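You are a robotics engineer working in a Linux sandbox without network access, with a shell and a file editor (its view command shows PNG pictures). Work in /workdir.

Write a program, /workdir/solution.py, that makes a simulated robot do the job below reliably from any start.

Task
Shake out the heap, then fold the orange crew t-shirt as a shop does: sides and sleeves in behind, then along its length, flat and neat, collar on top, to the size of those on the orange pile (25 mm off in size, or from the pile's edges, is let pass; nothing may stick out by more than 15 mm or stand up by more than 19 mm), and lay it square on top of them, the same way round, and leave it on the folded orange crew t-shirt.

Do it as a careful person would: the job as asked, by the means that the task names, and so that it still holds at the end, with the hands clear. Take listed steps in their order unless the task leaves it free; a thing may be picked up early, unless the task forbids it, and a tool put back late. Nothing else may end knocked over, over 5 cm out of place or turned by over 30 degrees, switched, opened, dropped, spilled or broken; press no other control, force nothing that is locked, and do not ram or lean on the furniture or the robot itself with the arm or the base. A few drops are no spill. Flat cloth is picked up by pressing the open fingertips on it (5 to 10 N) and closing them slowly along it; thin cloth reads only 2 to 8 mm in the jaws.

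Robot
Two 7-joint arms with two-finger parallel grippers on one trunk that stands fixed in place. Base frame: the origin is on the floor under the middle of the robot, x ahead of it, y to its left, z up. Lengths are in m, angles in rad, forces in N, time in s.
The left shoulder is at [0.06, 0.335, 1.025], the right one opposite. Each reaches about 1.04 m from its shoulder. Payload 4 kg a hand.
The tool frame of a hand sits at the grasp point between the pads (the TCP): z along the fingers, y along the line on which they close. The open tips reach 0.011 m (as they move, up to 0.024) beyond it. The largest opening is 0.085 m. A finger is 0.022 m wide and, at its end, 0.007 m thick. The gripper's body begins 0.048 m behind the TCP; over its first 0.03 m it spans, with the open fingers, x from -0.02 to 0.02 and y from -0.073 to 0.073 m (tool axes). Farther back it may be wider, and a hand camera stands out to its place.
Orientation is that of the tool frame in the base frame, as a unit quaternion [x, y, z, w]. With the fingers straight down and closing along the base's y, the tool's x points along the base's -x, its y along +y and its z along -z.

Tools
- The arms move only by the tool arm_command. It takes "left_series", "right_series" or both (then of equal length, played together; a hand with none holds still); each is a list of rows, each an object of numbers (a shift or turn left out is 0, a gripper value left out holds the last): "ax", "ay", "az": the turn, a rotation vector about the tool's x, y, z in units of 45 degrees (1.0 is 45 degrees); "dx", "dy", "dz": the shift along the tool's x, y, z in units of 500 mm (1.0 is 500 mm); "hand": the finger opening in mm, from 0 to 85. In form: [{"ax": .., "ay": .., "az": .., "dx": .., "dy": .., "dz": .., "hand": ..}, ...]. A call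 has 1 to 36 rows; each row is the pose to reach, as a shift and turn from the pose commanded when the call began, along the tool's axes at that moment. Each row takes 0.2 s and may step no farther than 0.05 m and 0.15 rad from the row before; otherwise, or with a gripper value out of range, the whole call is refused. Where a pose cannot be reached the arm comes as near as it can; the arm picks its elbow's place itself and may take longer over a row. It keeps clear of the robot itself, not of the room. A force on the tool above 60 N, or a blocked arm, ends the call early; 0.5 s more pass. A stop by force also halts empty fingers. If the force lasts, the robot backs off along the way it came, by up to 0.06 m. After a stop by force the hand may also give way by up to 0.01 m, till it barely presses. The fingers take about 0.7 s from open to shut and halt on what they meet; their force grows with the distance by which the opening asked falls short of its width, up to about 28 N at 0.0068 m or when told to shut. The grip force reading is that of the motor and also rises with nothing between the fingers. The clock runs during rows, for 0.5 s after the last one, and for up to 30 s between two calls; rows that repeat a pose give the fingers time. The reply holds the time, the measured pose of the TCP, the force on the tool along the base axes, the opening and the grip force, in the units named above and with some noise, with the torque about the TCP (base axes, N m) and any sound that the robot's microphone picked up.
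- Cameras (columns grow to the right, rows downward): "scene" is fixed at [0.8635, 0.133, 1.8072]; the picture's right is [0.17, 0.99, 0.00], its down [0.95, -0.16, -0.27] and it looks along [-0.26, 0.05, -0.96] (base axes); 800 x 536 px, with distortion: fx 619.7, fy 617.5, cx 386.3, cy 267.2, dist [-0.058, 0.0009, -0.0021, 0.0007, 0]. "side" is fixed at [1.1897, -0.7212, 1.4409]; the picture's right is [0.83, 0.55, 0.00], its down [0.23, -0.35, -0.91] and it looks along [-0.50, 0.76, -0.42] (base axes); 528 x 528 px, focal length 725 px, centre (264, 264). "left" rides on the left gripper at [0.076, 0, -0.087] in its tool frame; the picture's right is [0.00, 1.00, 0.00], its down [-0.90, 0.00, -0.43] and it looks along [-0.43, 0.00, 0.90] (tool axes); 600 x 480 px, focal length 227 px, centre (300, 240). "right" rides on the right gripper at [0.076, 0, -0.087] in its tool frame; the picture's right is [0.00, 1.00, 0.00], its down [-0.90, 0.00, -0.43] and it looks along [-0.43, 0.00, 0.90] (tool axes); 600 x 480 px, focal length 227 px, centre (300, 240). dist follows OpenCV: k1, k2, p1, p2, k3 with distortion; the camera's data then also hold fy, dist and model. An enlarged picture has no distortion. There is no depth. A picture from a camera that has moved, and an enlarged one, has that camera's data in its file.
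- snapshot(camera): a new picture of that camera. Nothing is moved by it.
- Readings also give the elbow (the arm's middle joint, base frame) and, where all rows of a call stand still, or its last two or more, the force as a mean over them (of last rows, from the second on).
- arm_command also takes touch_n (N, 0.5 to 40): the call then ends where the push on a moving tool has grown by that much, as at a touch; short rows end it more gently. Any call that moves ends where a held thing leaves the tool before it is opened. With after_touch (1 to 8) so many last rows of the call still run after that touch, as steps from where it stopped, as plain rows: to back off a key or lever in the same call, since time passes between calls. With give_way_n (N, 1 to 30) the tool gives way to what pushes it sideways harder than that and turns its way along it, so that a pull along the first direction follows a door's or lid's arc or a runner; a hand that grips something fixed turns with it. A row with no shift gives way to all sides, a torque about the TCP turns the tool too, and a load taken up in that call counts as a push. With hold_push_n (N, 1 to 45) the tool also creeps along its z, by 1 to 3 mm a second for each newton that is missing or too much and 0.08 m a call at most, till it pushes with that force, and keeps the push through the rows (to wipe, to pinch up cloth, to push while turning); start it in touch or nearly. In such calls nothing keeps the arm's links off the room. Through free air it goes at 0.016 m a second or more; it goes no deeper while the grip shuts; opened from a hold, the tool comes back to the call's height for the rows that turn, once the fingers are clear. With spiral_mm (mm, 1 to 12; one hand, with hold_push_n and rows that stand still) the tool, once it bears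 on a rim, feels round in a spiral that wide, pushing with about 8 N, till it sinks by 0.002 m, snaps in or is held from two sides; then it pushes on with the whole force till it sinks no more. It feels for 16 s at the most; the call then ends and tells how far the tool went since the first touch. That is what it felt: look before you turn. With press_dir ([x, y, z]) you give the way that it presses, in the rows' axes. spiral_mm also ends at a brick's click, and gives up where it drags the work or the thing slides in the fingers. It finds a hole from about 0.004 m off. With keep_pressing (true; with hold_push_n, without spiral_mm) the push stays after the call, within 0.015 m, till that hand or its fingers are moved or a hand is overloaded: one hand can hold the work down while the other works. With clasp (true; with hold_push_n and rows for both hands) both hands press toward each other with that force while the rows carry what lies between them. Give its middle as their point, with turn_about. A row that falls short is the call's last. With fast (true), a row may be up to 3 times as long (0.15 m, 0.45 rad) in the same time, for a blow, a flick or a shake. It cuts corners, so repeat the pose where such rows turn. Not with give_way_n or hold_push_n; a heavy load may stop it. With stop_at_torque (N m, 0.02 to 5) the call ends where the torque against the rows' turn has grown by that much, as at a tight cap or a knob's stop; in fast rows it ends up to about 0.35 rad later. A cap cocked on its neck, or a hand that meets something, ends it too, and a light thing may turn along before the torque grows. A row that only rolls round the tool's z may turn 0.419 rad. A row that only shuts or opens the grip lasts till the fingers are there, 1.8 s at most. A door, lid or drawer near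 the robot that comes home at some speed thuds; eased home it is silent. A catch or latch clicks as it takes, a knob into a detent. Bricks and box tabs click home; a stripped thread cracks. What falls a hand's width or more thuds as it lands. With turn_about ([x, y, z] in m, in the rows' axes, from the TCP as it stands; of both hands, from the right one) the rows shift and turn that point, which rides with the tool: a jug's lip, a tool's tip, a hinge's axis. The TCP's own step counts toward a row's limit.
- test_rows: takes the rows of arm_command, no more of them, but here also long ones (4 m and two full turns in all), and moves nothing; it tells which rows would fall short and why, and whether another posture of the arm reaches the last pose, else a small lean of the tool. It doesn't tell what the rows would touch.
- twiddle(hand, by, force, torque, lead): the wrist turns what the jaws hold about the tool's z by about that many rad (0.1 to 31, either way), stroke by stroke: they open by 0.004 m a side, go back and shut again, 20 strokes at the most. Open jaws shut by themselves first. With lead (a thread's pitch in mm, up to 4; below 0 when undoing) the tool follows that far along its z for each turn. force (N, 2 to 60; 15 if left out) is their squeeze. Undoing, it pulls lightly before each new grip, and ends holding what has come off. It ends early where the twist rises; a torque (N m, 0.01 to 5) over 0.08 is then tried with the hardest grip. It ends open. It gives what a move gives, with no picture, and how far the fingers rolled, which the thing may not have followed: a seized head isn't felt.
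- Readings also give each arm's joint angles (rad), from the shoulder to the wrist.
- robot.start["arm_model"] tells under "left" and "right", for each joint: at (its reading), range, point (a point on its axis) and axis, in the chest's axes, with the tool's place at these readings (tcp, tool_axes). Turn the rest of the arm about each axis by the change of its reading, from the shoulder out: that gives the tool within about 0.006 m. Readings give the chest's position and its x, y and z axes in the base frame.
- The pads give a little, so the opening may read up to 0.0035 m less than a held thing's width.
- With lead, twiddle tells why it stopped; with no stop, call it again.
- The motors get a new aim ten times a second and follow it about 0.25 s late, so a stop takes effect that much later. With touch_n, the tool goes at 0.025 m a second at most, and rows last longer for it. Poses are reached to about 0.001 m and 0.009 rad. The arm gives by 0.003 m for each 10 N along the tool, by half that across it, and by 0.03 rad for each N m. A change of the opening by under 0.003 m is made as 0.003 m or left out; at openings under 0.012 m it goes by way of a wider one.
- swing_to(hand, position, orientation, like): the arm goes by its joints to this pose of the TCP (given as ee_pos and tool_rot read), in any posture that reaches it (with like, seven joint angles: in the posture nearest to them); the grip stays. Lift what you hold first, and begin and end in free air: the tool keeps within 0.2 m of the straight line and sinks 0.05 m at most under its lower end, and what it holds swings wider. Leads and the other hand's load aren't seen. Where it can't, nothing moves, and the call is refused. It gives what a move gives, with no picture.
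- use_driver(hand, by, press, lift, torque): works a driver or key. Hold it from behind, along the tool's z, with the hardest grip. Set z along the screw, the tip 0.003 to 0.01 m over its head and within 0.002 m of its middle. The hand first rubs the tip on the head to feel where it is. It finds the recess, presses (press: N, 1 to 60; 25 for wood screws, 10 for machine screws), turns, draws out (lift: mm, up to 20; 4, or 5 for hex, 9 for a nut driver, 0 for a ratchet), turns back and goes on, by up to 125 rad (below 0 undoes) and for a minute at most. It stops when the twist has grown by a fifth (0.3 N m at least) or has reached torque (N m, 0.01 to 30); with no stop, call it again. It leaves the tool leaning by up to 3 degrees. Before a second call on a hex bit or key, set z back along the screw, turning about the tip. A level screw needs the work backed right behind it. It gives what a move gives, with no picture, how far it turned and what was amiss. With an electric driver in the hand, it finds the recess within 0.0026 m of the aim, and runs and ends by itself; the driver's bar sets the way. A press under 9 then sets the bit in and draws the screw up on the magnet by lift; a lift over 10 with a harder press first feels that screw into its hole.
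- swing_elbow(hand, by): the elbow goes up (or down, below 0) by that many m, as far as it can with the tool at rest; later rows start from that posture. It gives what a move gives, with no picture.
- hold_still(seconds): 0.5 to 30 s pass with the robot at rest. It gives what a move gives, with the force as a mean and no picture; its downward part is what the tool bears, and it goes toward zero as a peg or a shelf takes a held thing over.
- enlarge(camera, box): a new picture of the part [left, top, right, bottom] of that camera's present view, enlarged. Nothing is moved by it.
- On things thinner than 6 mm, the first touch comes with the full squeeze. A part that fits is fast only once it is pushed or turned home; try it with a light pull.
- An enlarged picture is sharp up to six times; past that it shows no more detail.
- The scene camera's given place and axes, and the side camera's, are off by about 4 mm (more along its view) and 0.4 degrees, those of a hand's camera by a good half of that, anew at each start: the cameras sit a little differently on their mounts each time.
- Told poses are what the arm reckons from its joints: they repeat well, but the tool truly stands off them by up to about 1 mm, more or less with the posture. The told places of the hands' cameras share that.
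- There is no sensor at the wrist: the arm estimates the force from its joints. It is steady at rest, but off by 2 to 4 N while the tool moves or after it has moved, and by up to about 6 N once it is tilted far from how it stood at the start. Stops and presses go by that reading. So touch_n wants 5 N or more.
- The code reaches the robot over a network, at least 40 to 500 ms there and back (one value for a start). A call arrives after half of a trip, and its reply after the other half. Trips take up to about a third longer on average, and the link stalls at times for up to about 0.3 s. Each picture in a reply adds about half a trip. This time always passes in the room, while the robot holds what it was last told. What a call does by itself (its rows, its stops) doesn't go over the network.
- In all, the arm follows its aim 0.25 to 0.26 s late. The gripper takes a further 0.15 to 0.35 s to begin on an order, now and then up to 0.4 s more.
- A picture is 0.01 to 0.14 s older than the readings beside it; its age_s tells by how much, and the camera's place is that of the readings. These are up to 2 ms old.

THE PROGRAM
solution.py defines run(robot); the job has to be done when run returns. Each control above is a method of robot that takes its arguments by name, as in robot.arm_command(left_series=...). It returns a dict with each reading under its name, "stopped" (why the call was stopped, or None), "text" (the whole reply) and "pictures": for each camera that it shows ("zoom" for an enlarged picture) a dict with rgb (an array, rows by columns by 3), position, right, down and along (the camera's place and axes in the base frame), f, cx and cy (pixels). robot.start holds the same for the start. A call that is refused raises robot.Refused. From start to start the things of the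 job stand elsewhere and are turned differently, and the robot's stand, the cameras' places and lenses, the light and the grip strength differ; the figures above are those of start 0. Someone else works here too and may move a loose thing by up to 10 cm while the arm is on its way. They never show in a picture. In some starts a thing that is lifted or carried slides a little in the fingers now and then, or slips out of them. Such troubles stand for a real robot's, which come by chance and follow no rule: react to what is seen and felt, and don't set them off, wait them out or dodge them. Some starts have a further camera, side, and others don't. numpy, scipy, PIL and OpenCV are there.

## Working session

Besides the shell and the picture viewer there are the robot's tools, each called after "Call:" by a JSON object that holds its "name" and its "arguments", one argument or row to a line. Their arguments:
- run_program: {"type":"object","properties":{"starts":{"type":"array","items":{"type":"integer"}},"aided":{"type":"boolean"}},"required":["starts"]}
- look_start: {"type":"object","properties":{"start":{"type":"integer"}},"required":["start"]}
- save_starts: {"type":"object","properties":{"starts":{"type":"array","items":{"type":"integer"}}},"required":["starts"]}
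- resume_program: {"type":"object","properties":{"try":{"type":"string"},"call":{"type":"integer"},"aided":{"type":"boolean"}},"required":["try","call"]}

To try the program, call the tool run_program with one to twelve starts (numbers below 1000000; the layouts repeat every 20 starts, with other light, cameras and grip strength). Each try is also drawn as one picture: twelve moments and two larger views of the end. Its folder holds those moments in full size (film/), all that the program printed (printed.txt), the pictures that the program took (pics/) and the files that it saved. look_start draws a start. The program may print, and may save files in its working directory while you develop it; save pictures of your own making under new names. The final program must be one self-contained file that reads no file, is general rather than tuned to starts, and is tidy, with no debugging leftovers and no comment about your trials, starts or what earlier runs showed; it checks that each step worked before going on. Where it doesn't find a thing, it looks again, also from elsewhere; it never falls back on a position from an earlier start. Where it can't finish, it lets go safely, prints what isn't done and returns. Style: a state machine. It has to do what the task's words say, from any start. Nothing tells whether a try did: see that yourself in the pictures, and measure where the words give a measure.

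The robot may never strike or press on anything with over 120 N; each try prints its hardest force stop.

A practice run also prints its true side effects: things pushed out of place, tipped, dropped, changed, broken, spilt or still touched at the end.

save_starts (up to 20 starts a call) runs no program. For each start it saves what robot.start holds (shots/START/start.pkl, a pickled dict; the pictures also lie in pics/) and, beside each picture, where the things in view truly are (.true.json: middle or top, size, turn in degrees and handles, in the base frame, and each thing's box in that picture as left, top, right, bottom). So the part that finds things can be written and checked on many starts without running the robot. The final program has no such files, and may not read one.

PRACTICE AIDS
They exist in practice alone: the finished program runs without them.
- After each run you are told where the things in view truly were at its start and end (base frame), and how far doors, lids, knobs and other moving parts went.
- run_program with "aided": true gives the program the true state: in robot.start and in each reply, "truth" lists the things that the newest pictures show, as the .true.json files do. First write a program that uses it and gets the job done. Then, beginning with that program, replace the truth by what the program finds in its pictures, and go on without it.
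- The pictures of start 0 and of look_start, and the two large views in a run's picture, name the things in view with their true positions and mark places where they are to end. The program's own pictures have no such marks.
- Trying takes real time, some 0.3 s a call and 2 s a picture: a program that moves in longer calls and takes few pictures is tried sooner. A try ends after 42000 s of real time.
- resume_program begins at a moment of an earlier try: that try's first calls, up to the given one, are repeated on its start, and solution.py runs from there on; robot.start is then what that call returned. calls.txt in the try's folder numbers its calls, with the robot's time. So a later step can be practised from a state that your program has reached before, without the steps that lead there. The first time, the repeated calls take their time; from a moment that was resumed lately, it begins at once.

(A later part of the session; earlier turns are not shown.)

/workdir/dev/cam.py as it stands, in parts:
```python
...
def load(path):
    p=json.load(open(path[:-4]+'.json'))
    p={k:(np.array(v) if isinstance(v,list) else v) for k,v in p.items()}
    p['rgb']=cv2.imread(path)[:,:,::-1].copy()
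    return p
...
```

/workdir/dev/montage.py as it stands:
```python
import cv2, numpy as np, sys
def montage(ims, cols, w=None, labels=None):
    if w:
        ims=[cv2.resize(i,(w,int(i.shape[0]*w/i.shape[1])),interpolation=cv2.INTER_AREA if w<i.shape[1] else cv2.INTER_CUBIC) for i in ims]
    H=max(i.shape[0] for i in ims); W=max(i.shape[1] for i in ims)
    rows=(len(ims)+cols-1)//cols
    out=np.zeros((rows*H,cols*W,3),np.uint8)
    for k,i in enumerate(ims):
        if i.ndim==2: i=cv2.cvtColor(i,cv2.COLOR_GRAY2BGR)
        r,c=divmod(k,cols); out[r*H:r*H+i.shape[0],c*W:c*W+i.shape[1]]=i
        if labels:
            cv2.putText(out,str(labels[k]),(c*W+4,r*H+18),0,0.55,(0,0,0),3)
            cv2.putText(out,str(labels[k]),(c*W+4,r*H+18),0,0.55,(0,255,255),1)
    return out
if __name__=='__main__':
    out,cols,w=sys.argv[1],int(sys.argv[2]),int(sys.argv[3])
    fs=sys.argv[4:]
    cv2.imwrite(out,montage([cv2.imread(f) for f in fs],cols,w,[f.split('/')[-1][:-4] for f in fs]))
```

View /workdir/view/a.png

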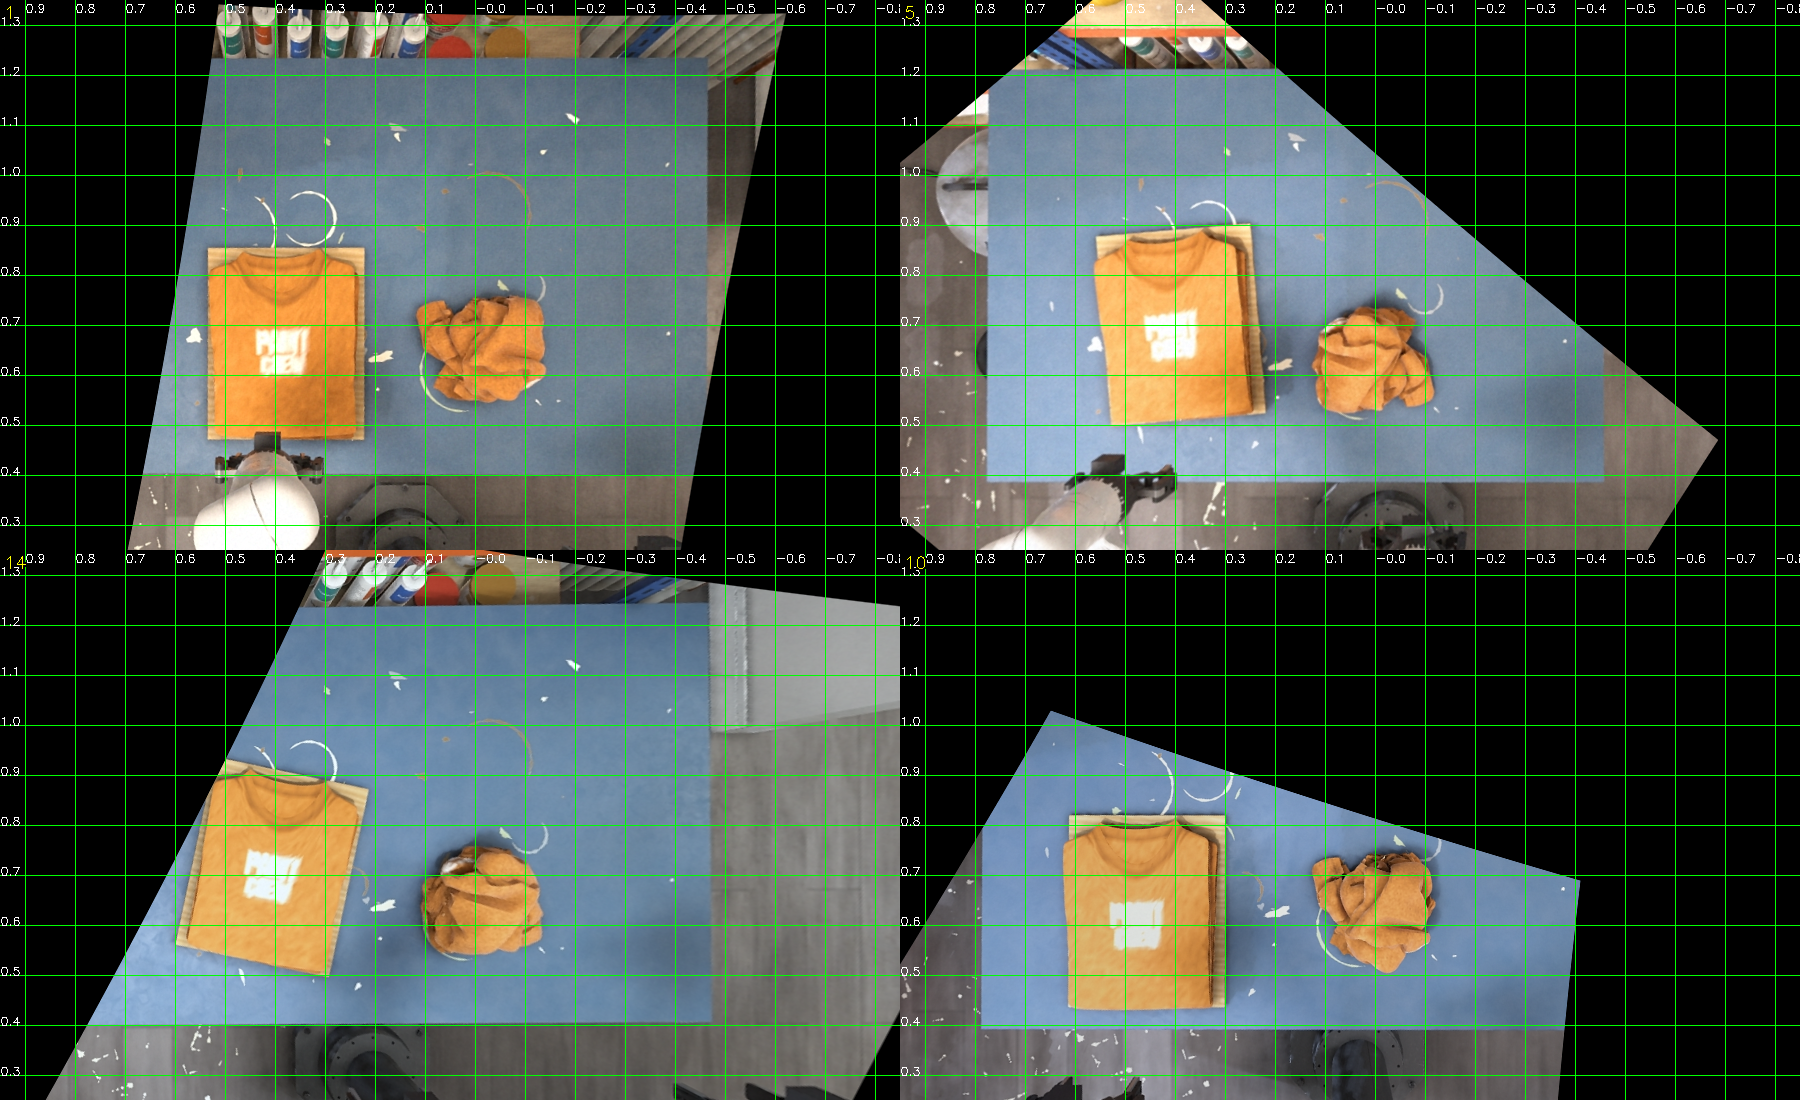

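View /workdir/view/b.png

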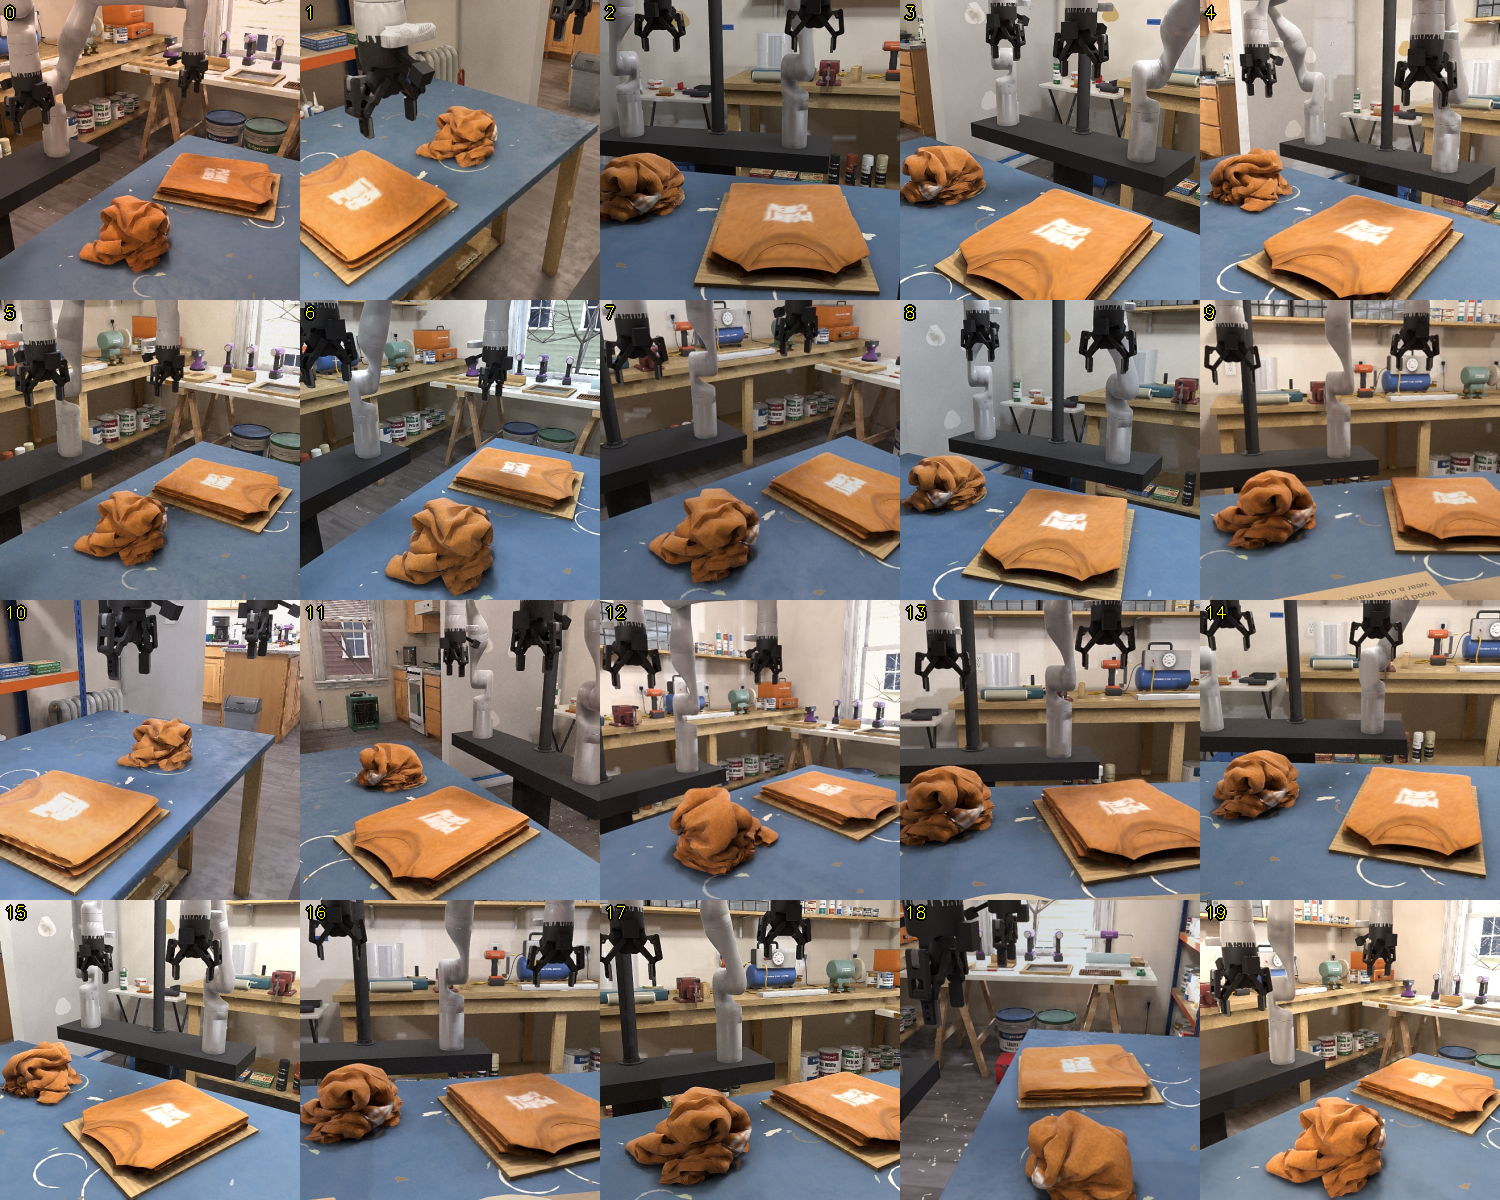

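```bash
cd /workdir; cat > dev/base.py <<'E'
import numpy as np, cv2, json, time
from scipy.spatial.transform import Rotation as Rot, Slerp
HANDS=('left','right')
def unit(v):
    v=np.asarray(v,float); return v/np.linalg.norm(v)
def tool_frame(z,y):
    z=unit(z); y=np.asarray(y,float); y=unit(y-z*(y@z))
    return Rot.from_matrix(np.stack([np.cross(y,z),y,z],1))
def down(yaw=0.0,tilt=0.0,toward=0.0):
    r=Rot.from_euler('z',yaw)*Rot.from_quat([0,1,0,0])
    return Rot.from_rotvec(tilt*np.array([np.sin(toward),-np.cos(toward),0]))*r
class Bot:
    def __init__(s,robot):
        s.robot=robot; s.last=robot.start; s.n=0
    def pos(s,h): return np.array(s.last[h+'_ee_pos'])
    def rot(s,h): return Rot.from_quat(s.last[h+'_tool_rot'])
    def gap(s,h): return s.last[h+'_finger_gap']
    def force(s,h): return np.array(s.last[h+'_ft_force'])
    def rows(s,h,poses):
        p0,r0=s.pos(h),s.rot(h); out=[]
        for p,r,g in poses:
            d=r0.inv().apply(p-p0)/0.5; a=(r0.inv()*r).as_rotvec()/(np.pi/4)
            row=dict(zip(('dx','dy','dz','ax','ay','az'),map(float,(*d,*a))))
            if g is not None: row['hand']=float(g)
            out.append(row)
        return out
    def play(s,paths,**kw):
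        n=max(map(len,paths.values()))
        for i in range(0,n,36):
            a={h+'_series':s.rows(h,(p+[p[-1]]*(n-len(p)))[i:i+36]) for h,p in paths.items()}
            s.last=s.robot.arm_command(**a,**kw)
            if s.last['stopped']: print('STOP',s.last['stopped']); break
        return s.last
    def path(s,h,way,step=0.045,turn=0.14):
        p,r=s.pos(h),s.rot(h); out=[]
        for w in way:
            q=np.array(w[0],float); t=w[1] if len(w)>1 and w[1] is not None else r; g=w[2] if len(w)>2 else None
            rv=(r.inv()*t).as_rotvec()
            n=max(1,int(np.ceil(max(np.linalg.norm(q-p)/step,np.linalg.norm(rv)/turn))))
            out+=[(p+(q-p)*k/n,r*Rot.from_rotvec(rv*k/n),g) for k in range(1,n+1)]
            p,r=q,t
        return out
    def go(s,step=0.045,kw={},**ways):
        return s.play({h:s.path(h,w,step) for h,w in ways.items()},**kw)
    def say(s,tag=''):
        l=s.last
        print(tag,'t',l['time'],'wall %.1f'%time.time(),*[(h,l[h+'_ee_pos'],l[h+'_finger_gap'],l[h+'_grasp_force'],l[h+'_ft_force']) for h in HANDS],list(l.get('pictures',{})))
        for t in l.get('truth',[]) or []:
            if isinstance(t,dict) and t.get('name')=='orange crew t-shirt': print('   ',t)
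E
cat > dev/e1.py <<'E'
def run(robot):
    b=Bot(robot); b.say('start')
    print(type(robot.start.get('truth')), str(robot.start.get('truth'))[:300])
    b.go(right=[([0.64,0.0,0.95],down())],left=[([0.45,0.45,1.15],down())]); b.say('above')
    print(b.last['text'])
    b.go(right=[([0.64,0.0,0.82],None)]); b.say('in')
    b.go(right=[([0.64,0.0,0.82],None,0)]); b.say('shut')
    b.go(right=[([0.60,-0.1,1.5],down(0,0.9))]); b.say('up')
    for c in ('scene','side','left'):
        b.last=robot.snapshot(camera=c); b.say(c)
    print(b.last['text'])
    b.last=robot.hold_still(seconds=3); b.say('still')
E
cat dev/base.py dev/e1.py > solution.py
```

```text
(no output)
```

Call:
{"name": "run_program", "arguments": {
  "starts": [0],
  "aided": true
}}

```text
start 0: the program crashed; ended at 15 s after 5 calls; force stops 0; side effects: ct tee is still touched; picture: runs/002_start0/film.png
truly, at the start (base frame, m): orange pile top [0.72, 0.431, 0.785], turned -76.0 degrees; orange crew t-shirt middle [0.644, 0.025, 0.781], its own corners (two of the hem, then the upper outer ends) [[0.549, 0.012, 0.749], [0.652, 0.047, 0.741], [0.558, -0.082, 0.748], [0.569, 0.089, 0.741]], the middle of its top edge [0.75, -0.01, 0.744], 12% lying open; folded orange crew t-shirt middle [0.718, 0.436, 0.778], turned -75.0 degrees; folded orange crew t-shirt middle [0.723, 0.432, 0.758], turned -78.0 degrees; shirt board middle [0.72, 0.431, 0.744], turned -76.0 degrees
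truly, at the end (base frame, m): orange pile top [0.72, 0.431, 0.785], turned -76.0 degrees; orange crew t-shirt middle [0.638, -0.079, 1.26], its own corners (two of the hem, then the upper outer ends) [[0.561, -0.141, 1.164], [0.657, -0.088, 1.28], [0.646, -0.121, 1.092], [0.578, -0.028, 1.046]], the middle of its top edge [0.673, -0.056, 1.1], 8% lying open
499, 0.997, -0.065, 0.559, 0.054, 1.587, 2.608]
right_elbow: [0.3722, -0.1659, 1.2541]
left joints allow a turn about the tool's z of: [5.934, -1.047]
right joints allow a turn about the tool's z of: [5.934, -0.524]
chest position: [0.0001, 0.0001, 1.0249]
chest axes: [[1.0, 0.0, 0.0], [0.0, 1.0, 0.0], [0.0, 0.0, 1.0]]
in t 4.4 wall 1798553411.3 ('left', [0.4501, 0.4499, 1.1499], 0.0853, 0.1, [0.4, 0.5, -0.5]) ('right', [0.64, -0.0001, 0.8202], 0.0853, 0.1, [-1.3, 1.4, -0.5]) []
    {'name': 'orange crew t-shirt', 'centre': [0.644, 0.026, 0.778], 'corners': [[0.747, -0.046, 0.749], [0.708, 0.11, 0.796], [0.544, 0.089, 0.748], [0.569, -0.105, 0.749]], 'top_z': 0.859, 'own_corners': [[0.549, 0.012, 0.749], [0.652, 0.047, 0.741], [0.558, -0.082, 0.748], [0.569, 0.089, 0.741]], 'lies_open': 0.12, 'neck': [0.75, -0.01, 0.744]}
shut t 9.0 wall 1798553636.5 ('left', [0.45, 0.45, 1.15], 0.0853, 0.0, [0.5, 0.6, -0.4]) ('right', [0.6401, -0.0011, 0.8198], 0.0107, 25.6, [-0.1, 2.1, 0.5]) []
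    {'name': 'orange crew t-shirt', 'centre': [0.643, 0.02, 0.776], 'corners': [[0.747, -0.046, 0.748], [0.716, 0.093, 0.798], [0.542, 0.088, 0.748], [0.569, -0.105, 0.749]], 'top_z': 0.858, 'own_corners': [[0.548, 0.012, 0.748], [0.652, 0.047, 0.741], [0.558, -0.083, 0.748], [0.567, 0.089, 0.741]], 'lies_open': 0.12, 'neck': [0.751, -0.01, 0.744]}
up t 14.1 wall 1798553856.1 ('left', [0.4501, 0.45, 1.1499], 0.0853, 0.1, [1.5, 1.3, -1.4]) ('right', [0.6051, -0.0894, 1.4263], 0.0107, 25.2, [0.6, 1.7, -0.2]) []
    {'name': 'orange crew t-shirt', 'centre': [0.638, -0.079, 1.26], 'corners': [[0.715, -0.141, 1.102], [0.65, 0.027, 1.087], [0.515, -0.074, 1.159], [0.571, -0.158, 1.181]], 'top_z': 1.467, 'own_corners': [[0.561, -0.142, 1.164], [0.657, -0.089, 1.28], [0.646, -0.123, 1.092], [0.579, -0.03, 1.046]], 'lies_open': 0.08, 'neck': [0.673, -0.058, 1.1]}
Traceback (most recent call last):
  File "solution.py", line 59, in run
    b.last=robot.snapshot(camera=c); b.say(c)
                                     ~~~~~^^^
  File "solution.py", line 47, in say
    print(tag,'t',l['time'],'wall %.1f'%time.time(),*[(h,l[h+'_ee_pos'],l[h+'_finger_gap'],l[h+'_grasp_force'],l[h+'_ft_force']) for h in HANDS],list(l.get('pictures',{})))
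                  ~^^^^^^^^
KeyError: 'time'
```

```bash
cd /workdir; ls -la runs runs/002_start0 runs/002_start0/*/; cat runs/002_start0/calls.txt; cut -c1-250 runs/002_start0/printed.txt | head -50
```

```text
runs:
total 12
drwxr-xr-x 3 agent agent 4096 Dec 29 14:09 .
drwxr-xr-x 8 agent agent 4096 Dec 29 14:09 ..
drwxr-xr-x 4 agent agent 4096 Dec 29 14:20 002_start0

runs/002_start0:
total 1168
drwxr-xr-x 4 agent agent    4096 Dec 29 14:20 .
drwxr-xr-x 3 agent agent    4096 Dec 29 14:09 ..
-rw-r--r-- 1 agent agent      99 Jan  1  1970 calls.txt
drwxr-xr-x 2 agent agent    4096 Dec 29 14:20 film
-rw-r--r-- 1 agent agent 1161492 Jan  1  1970 film.png
drwxr-xr-x 2 agent agent    4096 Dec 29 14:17 pics
-rw-r--r-- 1 agent agent    4406 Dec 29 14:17 printed.txt
-rw-r--r-- 1 agent agent    3008 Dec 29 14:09 solution.py

runs/002_start0/film/:
total 3136
drwxr-xr-x 2 agent agent   4096 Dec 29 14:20 .
drwxr-xr-x 4 agent agent   4096 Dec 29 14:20 ..
-rw-r--r-- 1 agent agent 265804 Jan  1  1970 00_0s.png
-rw-r--r-- 1 agent agent 265804 Jan  1  1970 01_0s.png
-rw-r--r-- 1 agent agent 259278 Jan  1  1970 02_9s.png
-rw-r--r-- 1 agent agent 259278 Jan  1  1970 03_9s.png
-rw-r--r-- 1 agent agent 259278 Jan  1  1970 04_9s.png
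-rw-r--r-- 1 agent agent 262955 Jan  1  1970 05_14s.png
-rw-r--r-- 1 agent agent 262955 Jan  1  1970 06_14s.png
-rw-r--r-- 1 agent agent 266963 Jan  1  1970 07_14s.png
-rw-r--r-- 1 agent agent 266963 Jan  1  1970 08_14s.png
-rw-r--r-- 1 agent agent 266963 Jan  1  1970 09_14s.png
-rw-r--r-- 1 agent agent 266779 Jan  1  1970 10_15s.png
-rw-r--r-- 1 agent agent 266779 Jan  1  1970 11_15s.png

runs/002_start0/pics/:
total 2428
drwxr-xr-x 2 agent agent   4096 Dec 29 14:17 .
drwxr-xr-x 4 agent agent   4096 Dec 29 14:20 ..
-rw-r--r-- 1 agent agent    196 Jan  1  1970 000_left.json
-rw-r--r-- 1 agent agent 435323 Jan  1  1970 000_left.png
-rw-r--r-- 1 agent agent    193 Jan  1  1970 000_right.json
-rw-r--r-- 1 agent agent 338853 Jan  1  1970 000_right.png
-rw-r--r-- 1 agent agent    274 Jan  1  1970 000_scene.json
-rw-r--r-- 1 agent agent 612515 Jan  1  1970 000_scene.png
-rw-r--r-- 1 agent agent    197 Jan  1  1970 000_side.json
-rw-r--r-- 1 agent agent 446893 Jan  1  1970 000_side.png
-rw-r--r-- 1 agent agent    274 Jan  1  1970 007_scene.json
-rw-r--r-- 1 agent agent 611505 Jan  1  1970 007_scene.png
1 2.9 s arm_command
2 4.4 s arm_command
3 9.0 s arm_command
4 14.1 s arm_command
5 14.3 s snapshot
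start t 0.0 wall 1798553369.4 ('left', [0.5403, 0.5337, 1.0189], 0.0853, 0.2, [0.0, 0.0, 0.0]) ('right', [0.3742, -0.0397, 1.0475], 0.0853, 0.0, [0.0, 0.0, 0.0]) ['scene', 'right', 'left', 'side']
    {'name': 'orange crew t-shirt', 'centre': [0.644, 0.025, 0.781], 'corners': [[0.747, -0.046, 0.749], [0.709, 0.11, 0.798], [0.544, 0.089, 0.748], [0.568, -0.105, 0.749]], 'top_z': 0.871, 'own_corners': [[0.549, 0.012, 0.749], [0.652, 0.047, 0.741
<class 'list'> [{'name': 'orange pile', 'top': [0.72, 0.431, 0.785], 'size': [0.3, 0.37], 'yaw': -76.0}, {'name': 'orange crew t-shirt', 'centre': [0.644, 0.025, 0.781], 'corners': [[0.747, -0.046, 0.749], [0.709, 0.11, 0.798], [0.544, 0.089, 0.748],
above t 2.9 wall 1798553382.9 ('left', [0.4501, 0.45, 1.1499], 0.0853, 0.1, [0.8, 0.0, -0.7]) ('right', [0.6398, 0.0007, 0.9498], 0.0853, 0.1, [-1.5, 0.4, 1.0]) []
    {'name': 'orange crew t-shirt', 'centre': [0.644, 0.025, 0.781], 'corners': [[0.747, -0.046, 0.749], [0.709, 0.11, 0.798], [0.544, 0.089, 0.748], [0.568, -0.105, 0.749]], 'top_z': 0.871, 'own_corners': [[0.549, 0.012, 0.749], [0.652, 0.047, 0.741
time: 2.9
left_ee_pos: [0.4501, 0.45, 1.1499]
left_tool_rot: [0.001, 1.0, 0.0, -0.001]
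left_ft_force: [0.8, 0.0, -0.7]
left_wrist_torque: [-0.05, 0.22, 0.03]
left_finger_gap: 0.0853
left_grasp_force: 0.1
left_joint angles: [0.278, 0.267, 0.815, 1.285, -0.194, 1.672, -2.639]
left_elbow: [0.1732, 0.306, 1.43]
right_ee_pos: [0.6398, 0.0007, 0.9498]
right_tool_rot: [0.0, 1.0, 0.0, 0.001]
right_ft_force: [-1.5, 0.4, 1.0]
right_wrist_torque: [0.0, -0.32, 0.0]
right_finger_gap: 0.0853
right_grasp_force: 0.1
right_joint angles: [0.499, 0.997, -0.065, 0.559, 0.054, 1.587, 2.608]
right_elbow: [0.3722, -0.1659, 1.2541]
left joints allow a turn about the tool's z of: [5.934, -1.047]
right joints allow a turn about the tool's z of: [5.934, -0.524]
chest position: [0.0001, 0.0001, 1.0249]
chest axes: [[1.0, 0.0, 0.0], [0.0, 1.0, 0.0], [0.0, 0.0, 1.0]]
in t 4.4 wall 1798553411.3 ('left', [0.4501, 0.4499, 1.1499], 0.0853, 0.1, [0.4, 0.5, -0.5]) ('right', [0.64, -0.0001, 0.8202], 0.0853, 0.1, [-1.3, 1.4, -0.5]) []
    {'name': 'orange crew t-shirt', 'centre': [0.644, 0.026, 0.778], 'corners': [[0.747, -0.046, 0.749], [0.708, 0.11, 0.796], [0.544, 0.089, 0.748], [0.569, -0.105, 0.749]], 'top_z': 0.859, 'own_corners': [[0.549, 0.012, 0.749], [0.652, 0.047, 0.741
shut t 9.0 wall 1798553636.5 ('left', [0.45, 0.45, 1.15], 0.0853, 0.0, [0.5, 0.6, -0.4]) ('right', [0.6401, -0.0011, 0.8198], 0.0107, 25.6, [-0.1, 2.1, 0.5]) []
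    {'name': 'orange crew t-shirt', 'centre': [0.643, 0.02, 0.776], 'corners': [[0.747, -0.046, 0.748], [0.716, 0.093, 0.798], [0.542, 0.088, 0.748], [0.569, -0.105, 0.749]], 'top_z': 0.858, 'own_corners': [[0.548, 0.012, 0.748], [0.652, 0.047, 0.741
up t 14.1 wall 1798553856.1 ('left', [0.4501, 0.45, 1.1499], 0.0853, 0.1, [1.5, 1.3, -1.4]) ('right', [0.6051, -0.0894, 1.4263], 0.0107, 25.2, [0.6, 1.7, -0.2]) []
    {'name': 'orange crew t-shirt', 'centre': [0.638, -0.079, 1.26], 'corners': [[0.715, -0.141, 1.102], [0.65, 0.027, 1.087], [0.515, -0.074, 1.159], [0.571, -0.158, 1.181]], 'top_z': 1.467, 'own_corners': [[0.561, -0.142, 1.164], [0.657, -0.089, 1.
Traceback (most recent call last):
  File "solution.py", line 59, in run
    b.last=robot.snapshot(camera=c); b.say(c)
                                     ~~~~~^^^
  File "solution.py", line 47, in say
    print(tag,'t',l['time'],'wall %.1f'%time.time(),*[(h,l[h+'_ee_pos'],l[h+'_finger_gap'],l[h+'_grasp_force'],l[h+'_ft_force']) for h in HANDS],list(l.get('pictures',{})))
                  ~^^^^^^^^
KeyError: 'time'
```

View /workdir/runs/002_start0/film.png

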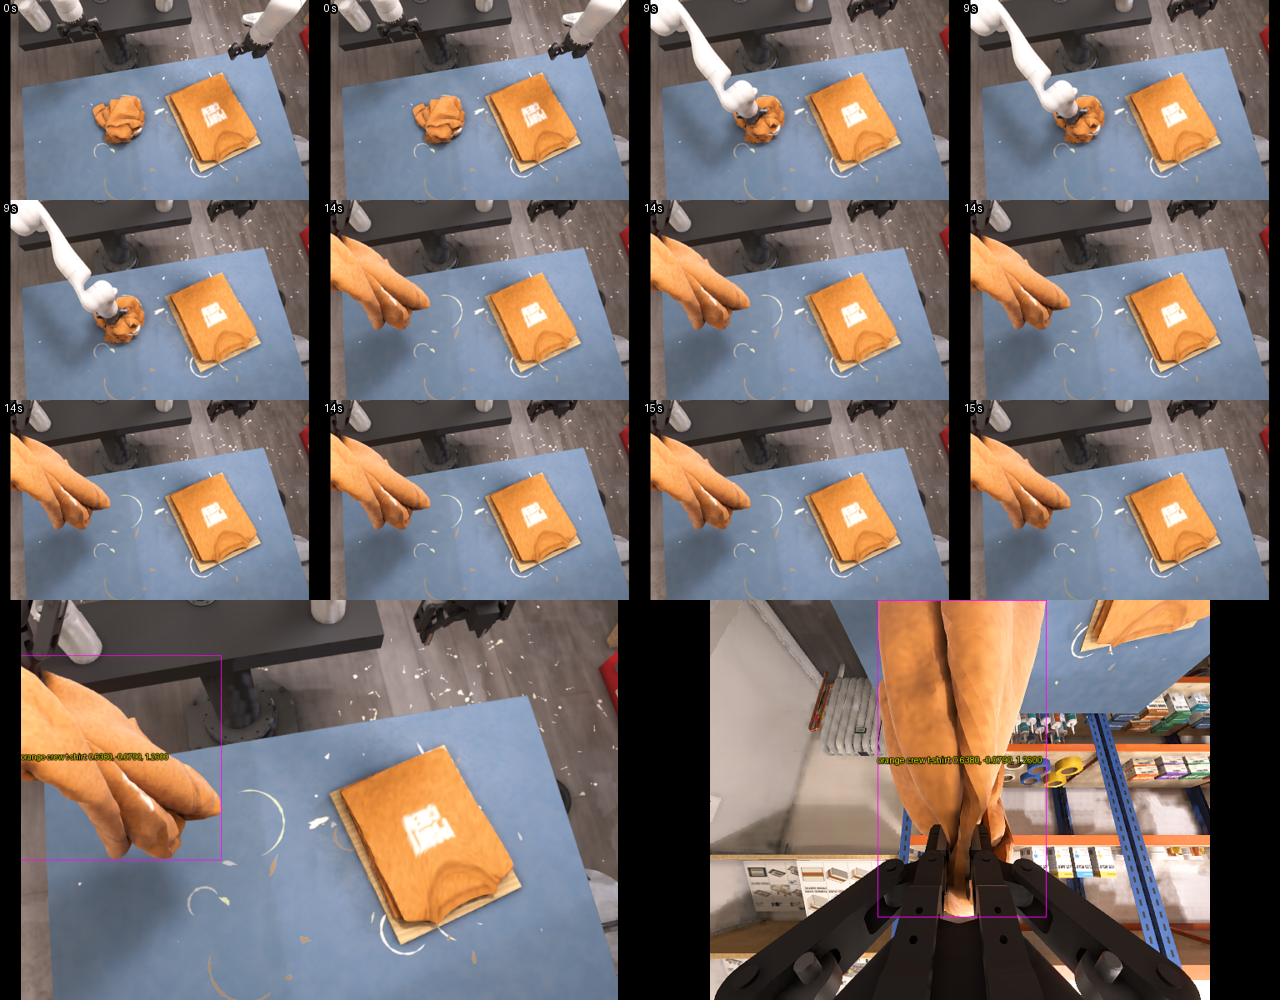

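```bash
which gcc g++ cc clang tcc as ld rustc go node java gfortran perl make; python3 --version; python3 - <<'E'
import pkgutil
print(sorted(m.name for m in pkgutil.iter_modules() if 'site-packages' in str(getattr(m.module_finder,'path','')) or 'dist-packages' in str(getattr(m.module_finder,'path',''))))
E
lscpu | egrep 'Model name|Flags|MHz|^CPU\(s\)|Arch' | cut -c1-1500; df -h /workdir | tail -1
```

```text
Python 3.13.15
['OpenGL', 'PIL', 'absl', 'etils', 'fsspec', 'glfw', 'importlib_resources', 'mujoco', 'numpy', 'scipy', 'typing_extensions', 'zipp']
/dev/vda        252G  1.5G   80G   2% /which: no gcc in (/usr/local/sbin:/usr/local/bin:/usr/sbin:/usr/bin:/sbin:/bin)
which: no g++ in (/usr/local/sbin:/usr/local/bin:/usr/sbin:/usr/bin:/sbin:/bin)
which: no cc in (/usr/local/sbin:/usr/local/bin:/usr/sbin:/usr/bin:/sbin:/bin)
which: no clang in (/usr/local/sbin:/usr/local/bin:/usr/sbin:/usr/bin:/sbin:/bin)
which: no tcc in (/usr/local/sbin:/usr/local/bin:/usr/sbin:/usr/bin:/sbin:/bin)
which: no as in (/usr/local/sbin:/usr/local/bin:/usr/sbin:/usr/bin:/sbin:/bin)
which: no ld in (/usr/local/sbin:/usr/local/bin:/usr/sbin:/usr/bin:/sbin:/bin)
which: no rustc in (/usr/local/sbin:/usr/local/bin:/usr/sbin:/usr/bin:/sbin:/bin)
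which: no go in (/usr/local/sbin:/usr/local/bin:/usr/sbin:/usr/bin:/sbin:/bin)
which: no node in (/usr/local/sbin:/usr/local/bin:/usr/sbin:/usr/bin:/sbin:/bin)
which: no java in (/usr/local/sbin:/usr/local/bin:/usr/sbin:/usr/bin:/sbin:/bin)
which: no gfortran in (/usr/local/sbin:/usr/local/bin:/usr/sbin:/usr/bin:/sbin:/bin)
which: no perl in (/usr/local/sbin:/usr/local/bin:/usr/sbin:/usr/bin:/sbin:/bin)
which: no make in (/usr/local/sbin:/usr/local/bin:/usr/sbin:/usr/bin:/sbin:/bin)
bash: lscpu: command not found
```

```bash
cd /workdir; python3 -c "
import json
for s in range(20):
    t=json.load(open(f'shots/{s}/pics/000_scene.true.json'))['things']
    print(s,[ (x['own_corners'],x['neck'],x['top_z']) for x in t if x['name']=='orange crew t-shirt'])
"
python3 -c "
import sys; sys.path.insert(0,'dev')
from montage import *; from cam import *
ims=[top(load(f'shots/{s}/pics/000_scene.png'),0.788,0.42,0.92,-0.2,0.65,0.001)[:,:,::-1] for s in (13,17,18,4)]
cv2.imwrite('view/a.png',montage(ims,2,None,[13,17,18,4]))"
```

```text
0 [([[0.549, 0.012, 0.749], [0.652, 0.047, 0.741], [0.558, -0.082, 0.748], [0.569, 0.089, 0.741]], [0.75, -0.01, 0.744], 0.871)]
1 [([[0.751, 0.007, 0.749], [0.648, -0.027, 0.741], [0.742, 0.102, 0.748], [0.731, -0.07, 0.741]], [0.55, 0.029, 0.744], 0.871)]
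2 [([[0.549, 0.012, 0.749], [0.652, 0.047, 0.741], [0.558, -0.082, 0.748], [0.569, 0.089, 0.741]], [0.75, -0.01, 0.744], 0.871)]
3 [([[0.549, 0.012, 0.749], [0.652, 0.047, 0.741], [0.558, -0.082, 0.748], [0.569, 0.089, 0.741]], [0.75, -0.009, 0.744], 0.871)]
4 [([[0.751, 0.007, 0.749], [0.648, -0.027, 0.741], [0.742, 0.102, 0.748], [0.731, -0.07, 0.741]], [0.55, 0.029, 0.744], 0.871)]
5 [([[0.549, 0.012, 0.749], [0.652, 0.047, 0.741], [0.558, -0.082, 0.748], [0.569, 0.089, 0.741]], [0.75, -0.01, 0.744], 0.871)]
6 [([[0.549, 0.012, 0.749], [0.652, 0.047, 0.741], [0.558, -0.082, 0.748], [0.569, 0.089, 0.741]], [0.75, -0.01, 0.744], 0.871)]
7 [([[0.549, 0.012, 0.749], [0.652, 0.047, 0.741], [0.558, -0.082, 0.748], [0.569, 0.089, 0.741]], [0.75, -0.01, 0.744], 0.871)]
8 [([[0.549, 0.012, 0.749], [0.652, 0.047, 0.741], [0.558, -0.082, 0.748], [0.569, 0.089, 0.741]], [0.75, -0.01, 0.744], 0.871)]
9 [([[0.549, 0.012, 0.749], [0.652, 0.047, 0.741], [0.558, -0.082, 0.748], [0.569, 0.089, 0.741]], [0.75, -0.009, 0.744], 0.871)]
10 [([[0.751, 0.007, 0.749], [0.648, -0.027, 0.741], [0.742, 0.102, 0.748], [0.731, -0.07, 0.741]], [0.55, 0.029, 0.744], 0.871)]
11 [([[0.549, 0.012, 0.749], [0.652, 0.047, 0.741], [0.558, -0.082, 0.748], [0.569, 0.089, 0.741]], [0.75, -0.01, 0.744], 0.871)]
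12 [([[0.751, 0.007, 0.749], [0.648, -0.027, 0.741], [0.742, 0.102, 0.748], [0.731, -0.07, 0.741]], [0.55, 0.029, 0.744], 0.871)]
13 [([[0.549, 0.012, 0.749], [0.652, 0.047, 0.741], [0.558, -0.082, 0.748], [0.569, 0.089, 0.741]], [0.75, -0.01, 0.744], 0.871)]
14 [([[0.549, 0.012, 0.749], [0.652, 0.047, 0.741], [0.558, -0.082, 0.748], [0.569, 0.089, 0.741]], [0.75, -0.01, 0.744], 0.871)]
15 [([[0.751, 0.007, 0.749], [0.648, -0.027, 0.741], [0.742, 0.102, 0.748], [0.731, -0.07, 0.741]], [0.55, 0.029, 0.744], 0.871)]
16 [([[0.549, 0.012, 0.749], [0.652, 0.047, 0.741], [0.558, -0.082, 0.748], [0.569, 0.089, 0.741]], [0.75, -0.01, 0.744], 0.871)]
17 [([[0.549, 0.012, 0.749], [0.652, 0.047, 0.741], [0.558, -0.082, 0.748], [0.569, 0.089, 0.741]], [0.75, -0.01, 0.744], 0.871)]
18 [([[0.751, 0.008, 0.749], [0.648, -0.027, 0.741], [0.742, 0.102, 0.748], [0.731, -0.069, 0.741]], [0.55, 0.029, 0.744], 0.871)]
19 [([[0.549, 0.012, 0.749], [0.652, 0.047, 0.741], [0.558, -0.082, 0.748], [0.569, 0.089, 0.741]], [0.75, -0.009, 0.744], 0.871)]
```

View /workdir/view/a.png

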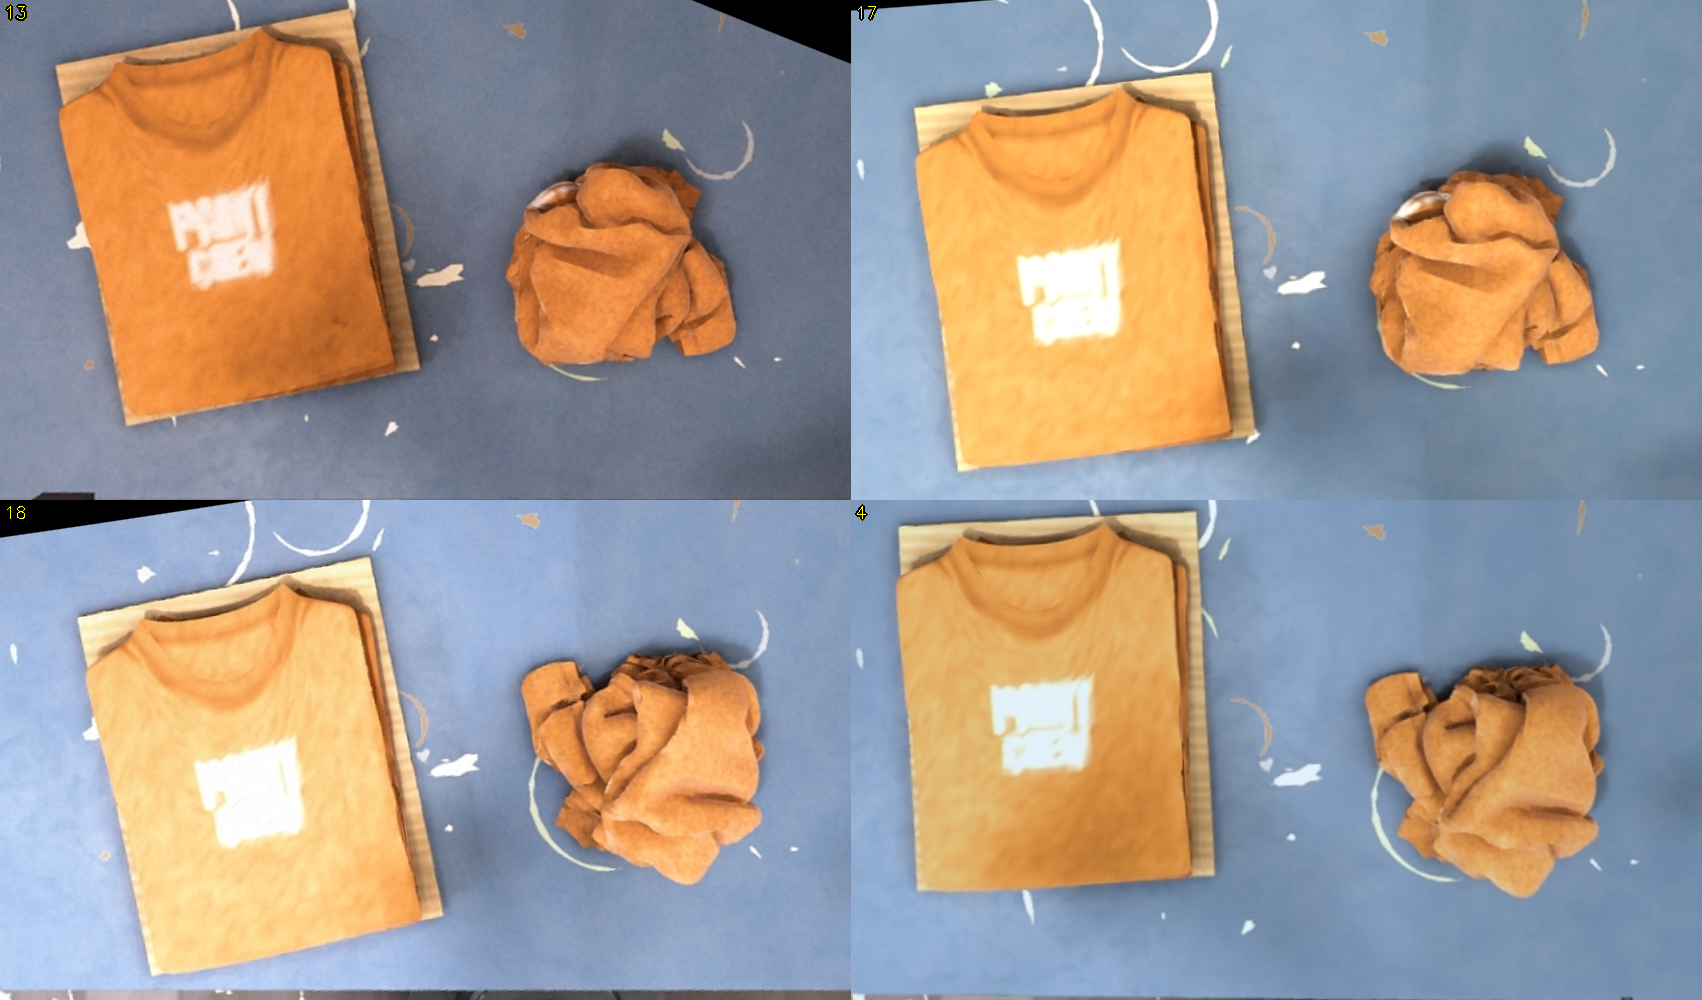

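```bash
cd /workdir; python3 - <<'E'
import re
s=open('dev/base.py').read()
s=s.replace("""    def say(s,tag=''):""","""    def snap(s,c):
        return s.robot.snapshot(camera=c)['pictures'][c]
    def say(s,tag=''):""")
s=s.replace("print('   ',t)","print('   ',t['own_corners'],t['neck'],t['lies_open'],t['top_z'])")
open('dev/base.py','w').write(s)
E
cat > dev/e2.py <<'E'
def run(robot):
    b=Bot(robot); b.say('start')
    key=round(robot.start['pictures']['scene']['f'])
    b.go(right=[([0.45,-0.25,1.2],down(np.pi/2,0.2)),([0.54,-0.2,1.34],down(np.pi,0.35))],
         left=[([0.45,0.35,1.2],down(-np.pi/2,0.2)),([0.54,0.3,1.34],down(-np.pi,0.35))]) if key%2 else \
    b.go(right=[([0.45,-0.25,1.2],down(-np.pi/2,0.2)),([0.54,-0.2,1.34],down(np.pi,0.35))],
         left=[([0.45,0.35,1.2],down(np.pi/2,0.2)),([0.54,0.3,1.34],down(-np.pi,0.35))])
    b.say('look'); print(key,b.last['text'])
    for c in ('left','right','scene'):
        b.snap(c); print('snap',time.time())
    r=robot.enlarge(camera='right',box=[150,0,450,280]); print(r['text'],{k:(v.shape if k=='rgb' else v) for k,v in r['pictures']['zoom'].items()},time.time())
    if key in (554,544,669):
        b.go(step=0.13,kw=dict(fast=True),right=[([0.6,-0.33,0.79],down(np.pi,0.0))]); b.say('fast'); print(b.last['text'])
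        if key==554:
            b.go(step=0.005,kw=dict(touch_n=6),right=[([0.6,-0.33,0.73],None,50)]); b.say('touch'); print(b.last['text'])
            p,r=b.pos('right'),b.rot('right')
            b.play({'right':[(p,r,g) for g in (50,40,30,20,10,0,0,0)]},hold_push_n=7); b.say('pinch'); print(b.last['text'])
        if key==544:
            b.go(right=[([0.6,-0.33,0.765],None,50)]); b.say('near'); print(b.last['text'])
            p,r=b.pos('right'),b.rot('right')
            b.play({'right':[(p,r,g) for g in (50,)*6+(40,30,20,10,0,0,0)]},hold_push_n=7); b.say('pinch'); print(b.last['text'])
        if key==669:
            for g,z in ((85,0.752),(85,0.749),(50,0.759),(50,0.757),(0,0.764),(0,0.761)):
                b.go(right=[([0.6,-0.33,z],None,g)]); b.say('z %s %s'%(g,z))
        b.snap('right')
        b.go(right=[([0.6,-0.33,0.80],None,85)]); b.say('open')
E
cat dev/base.py dev/e2.py > solution.py
```

```text
(no output)
```

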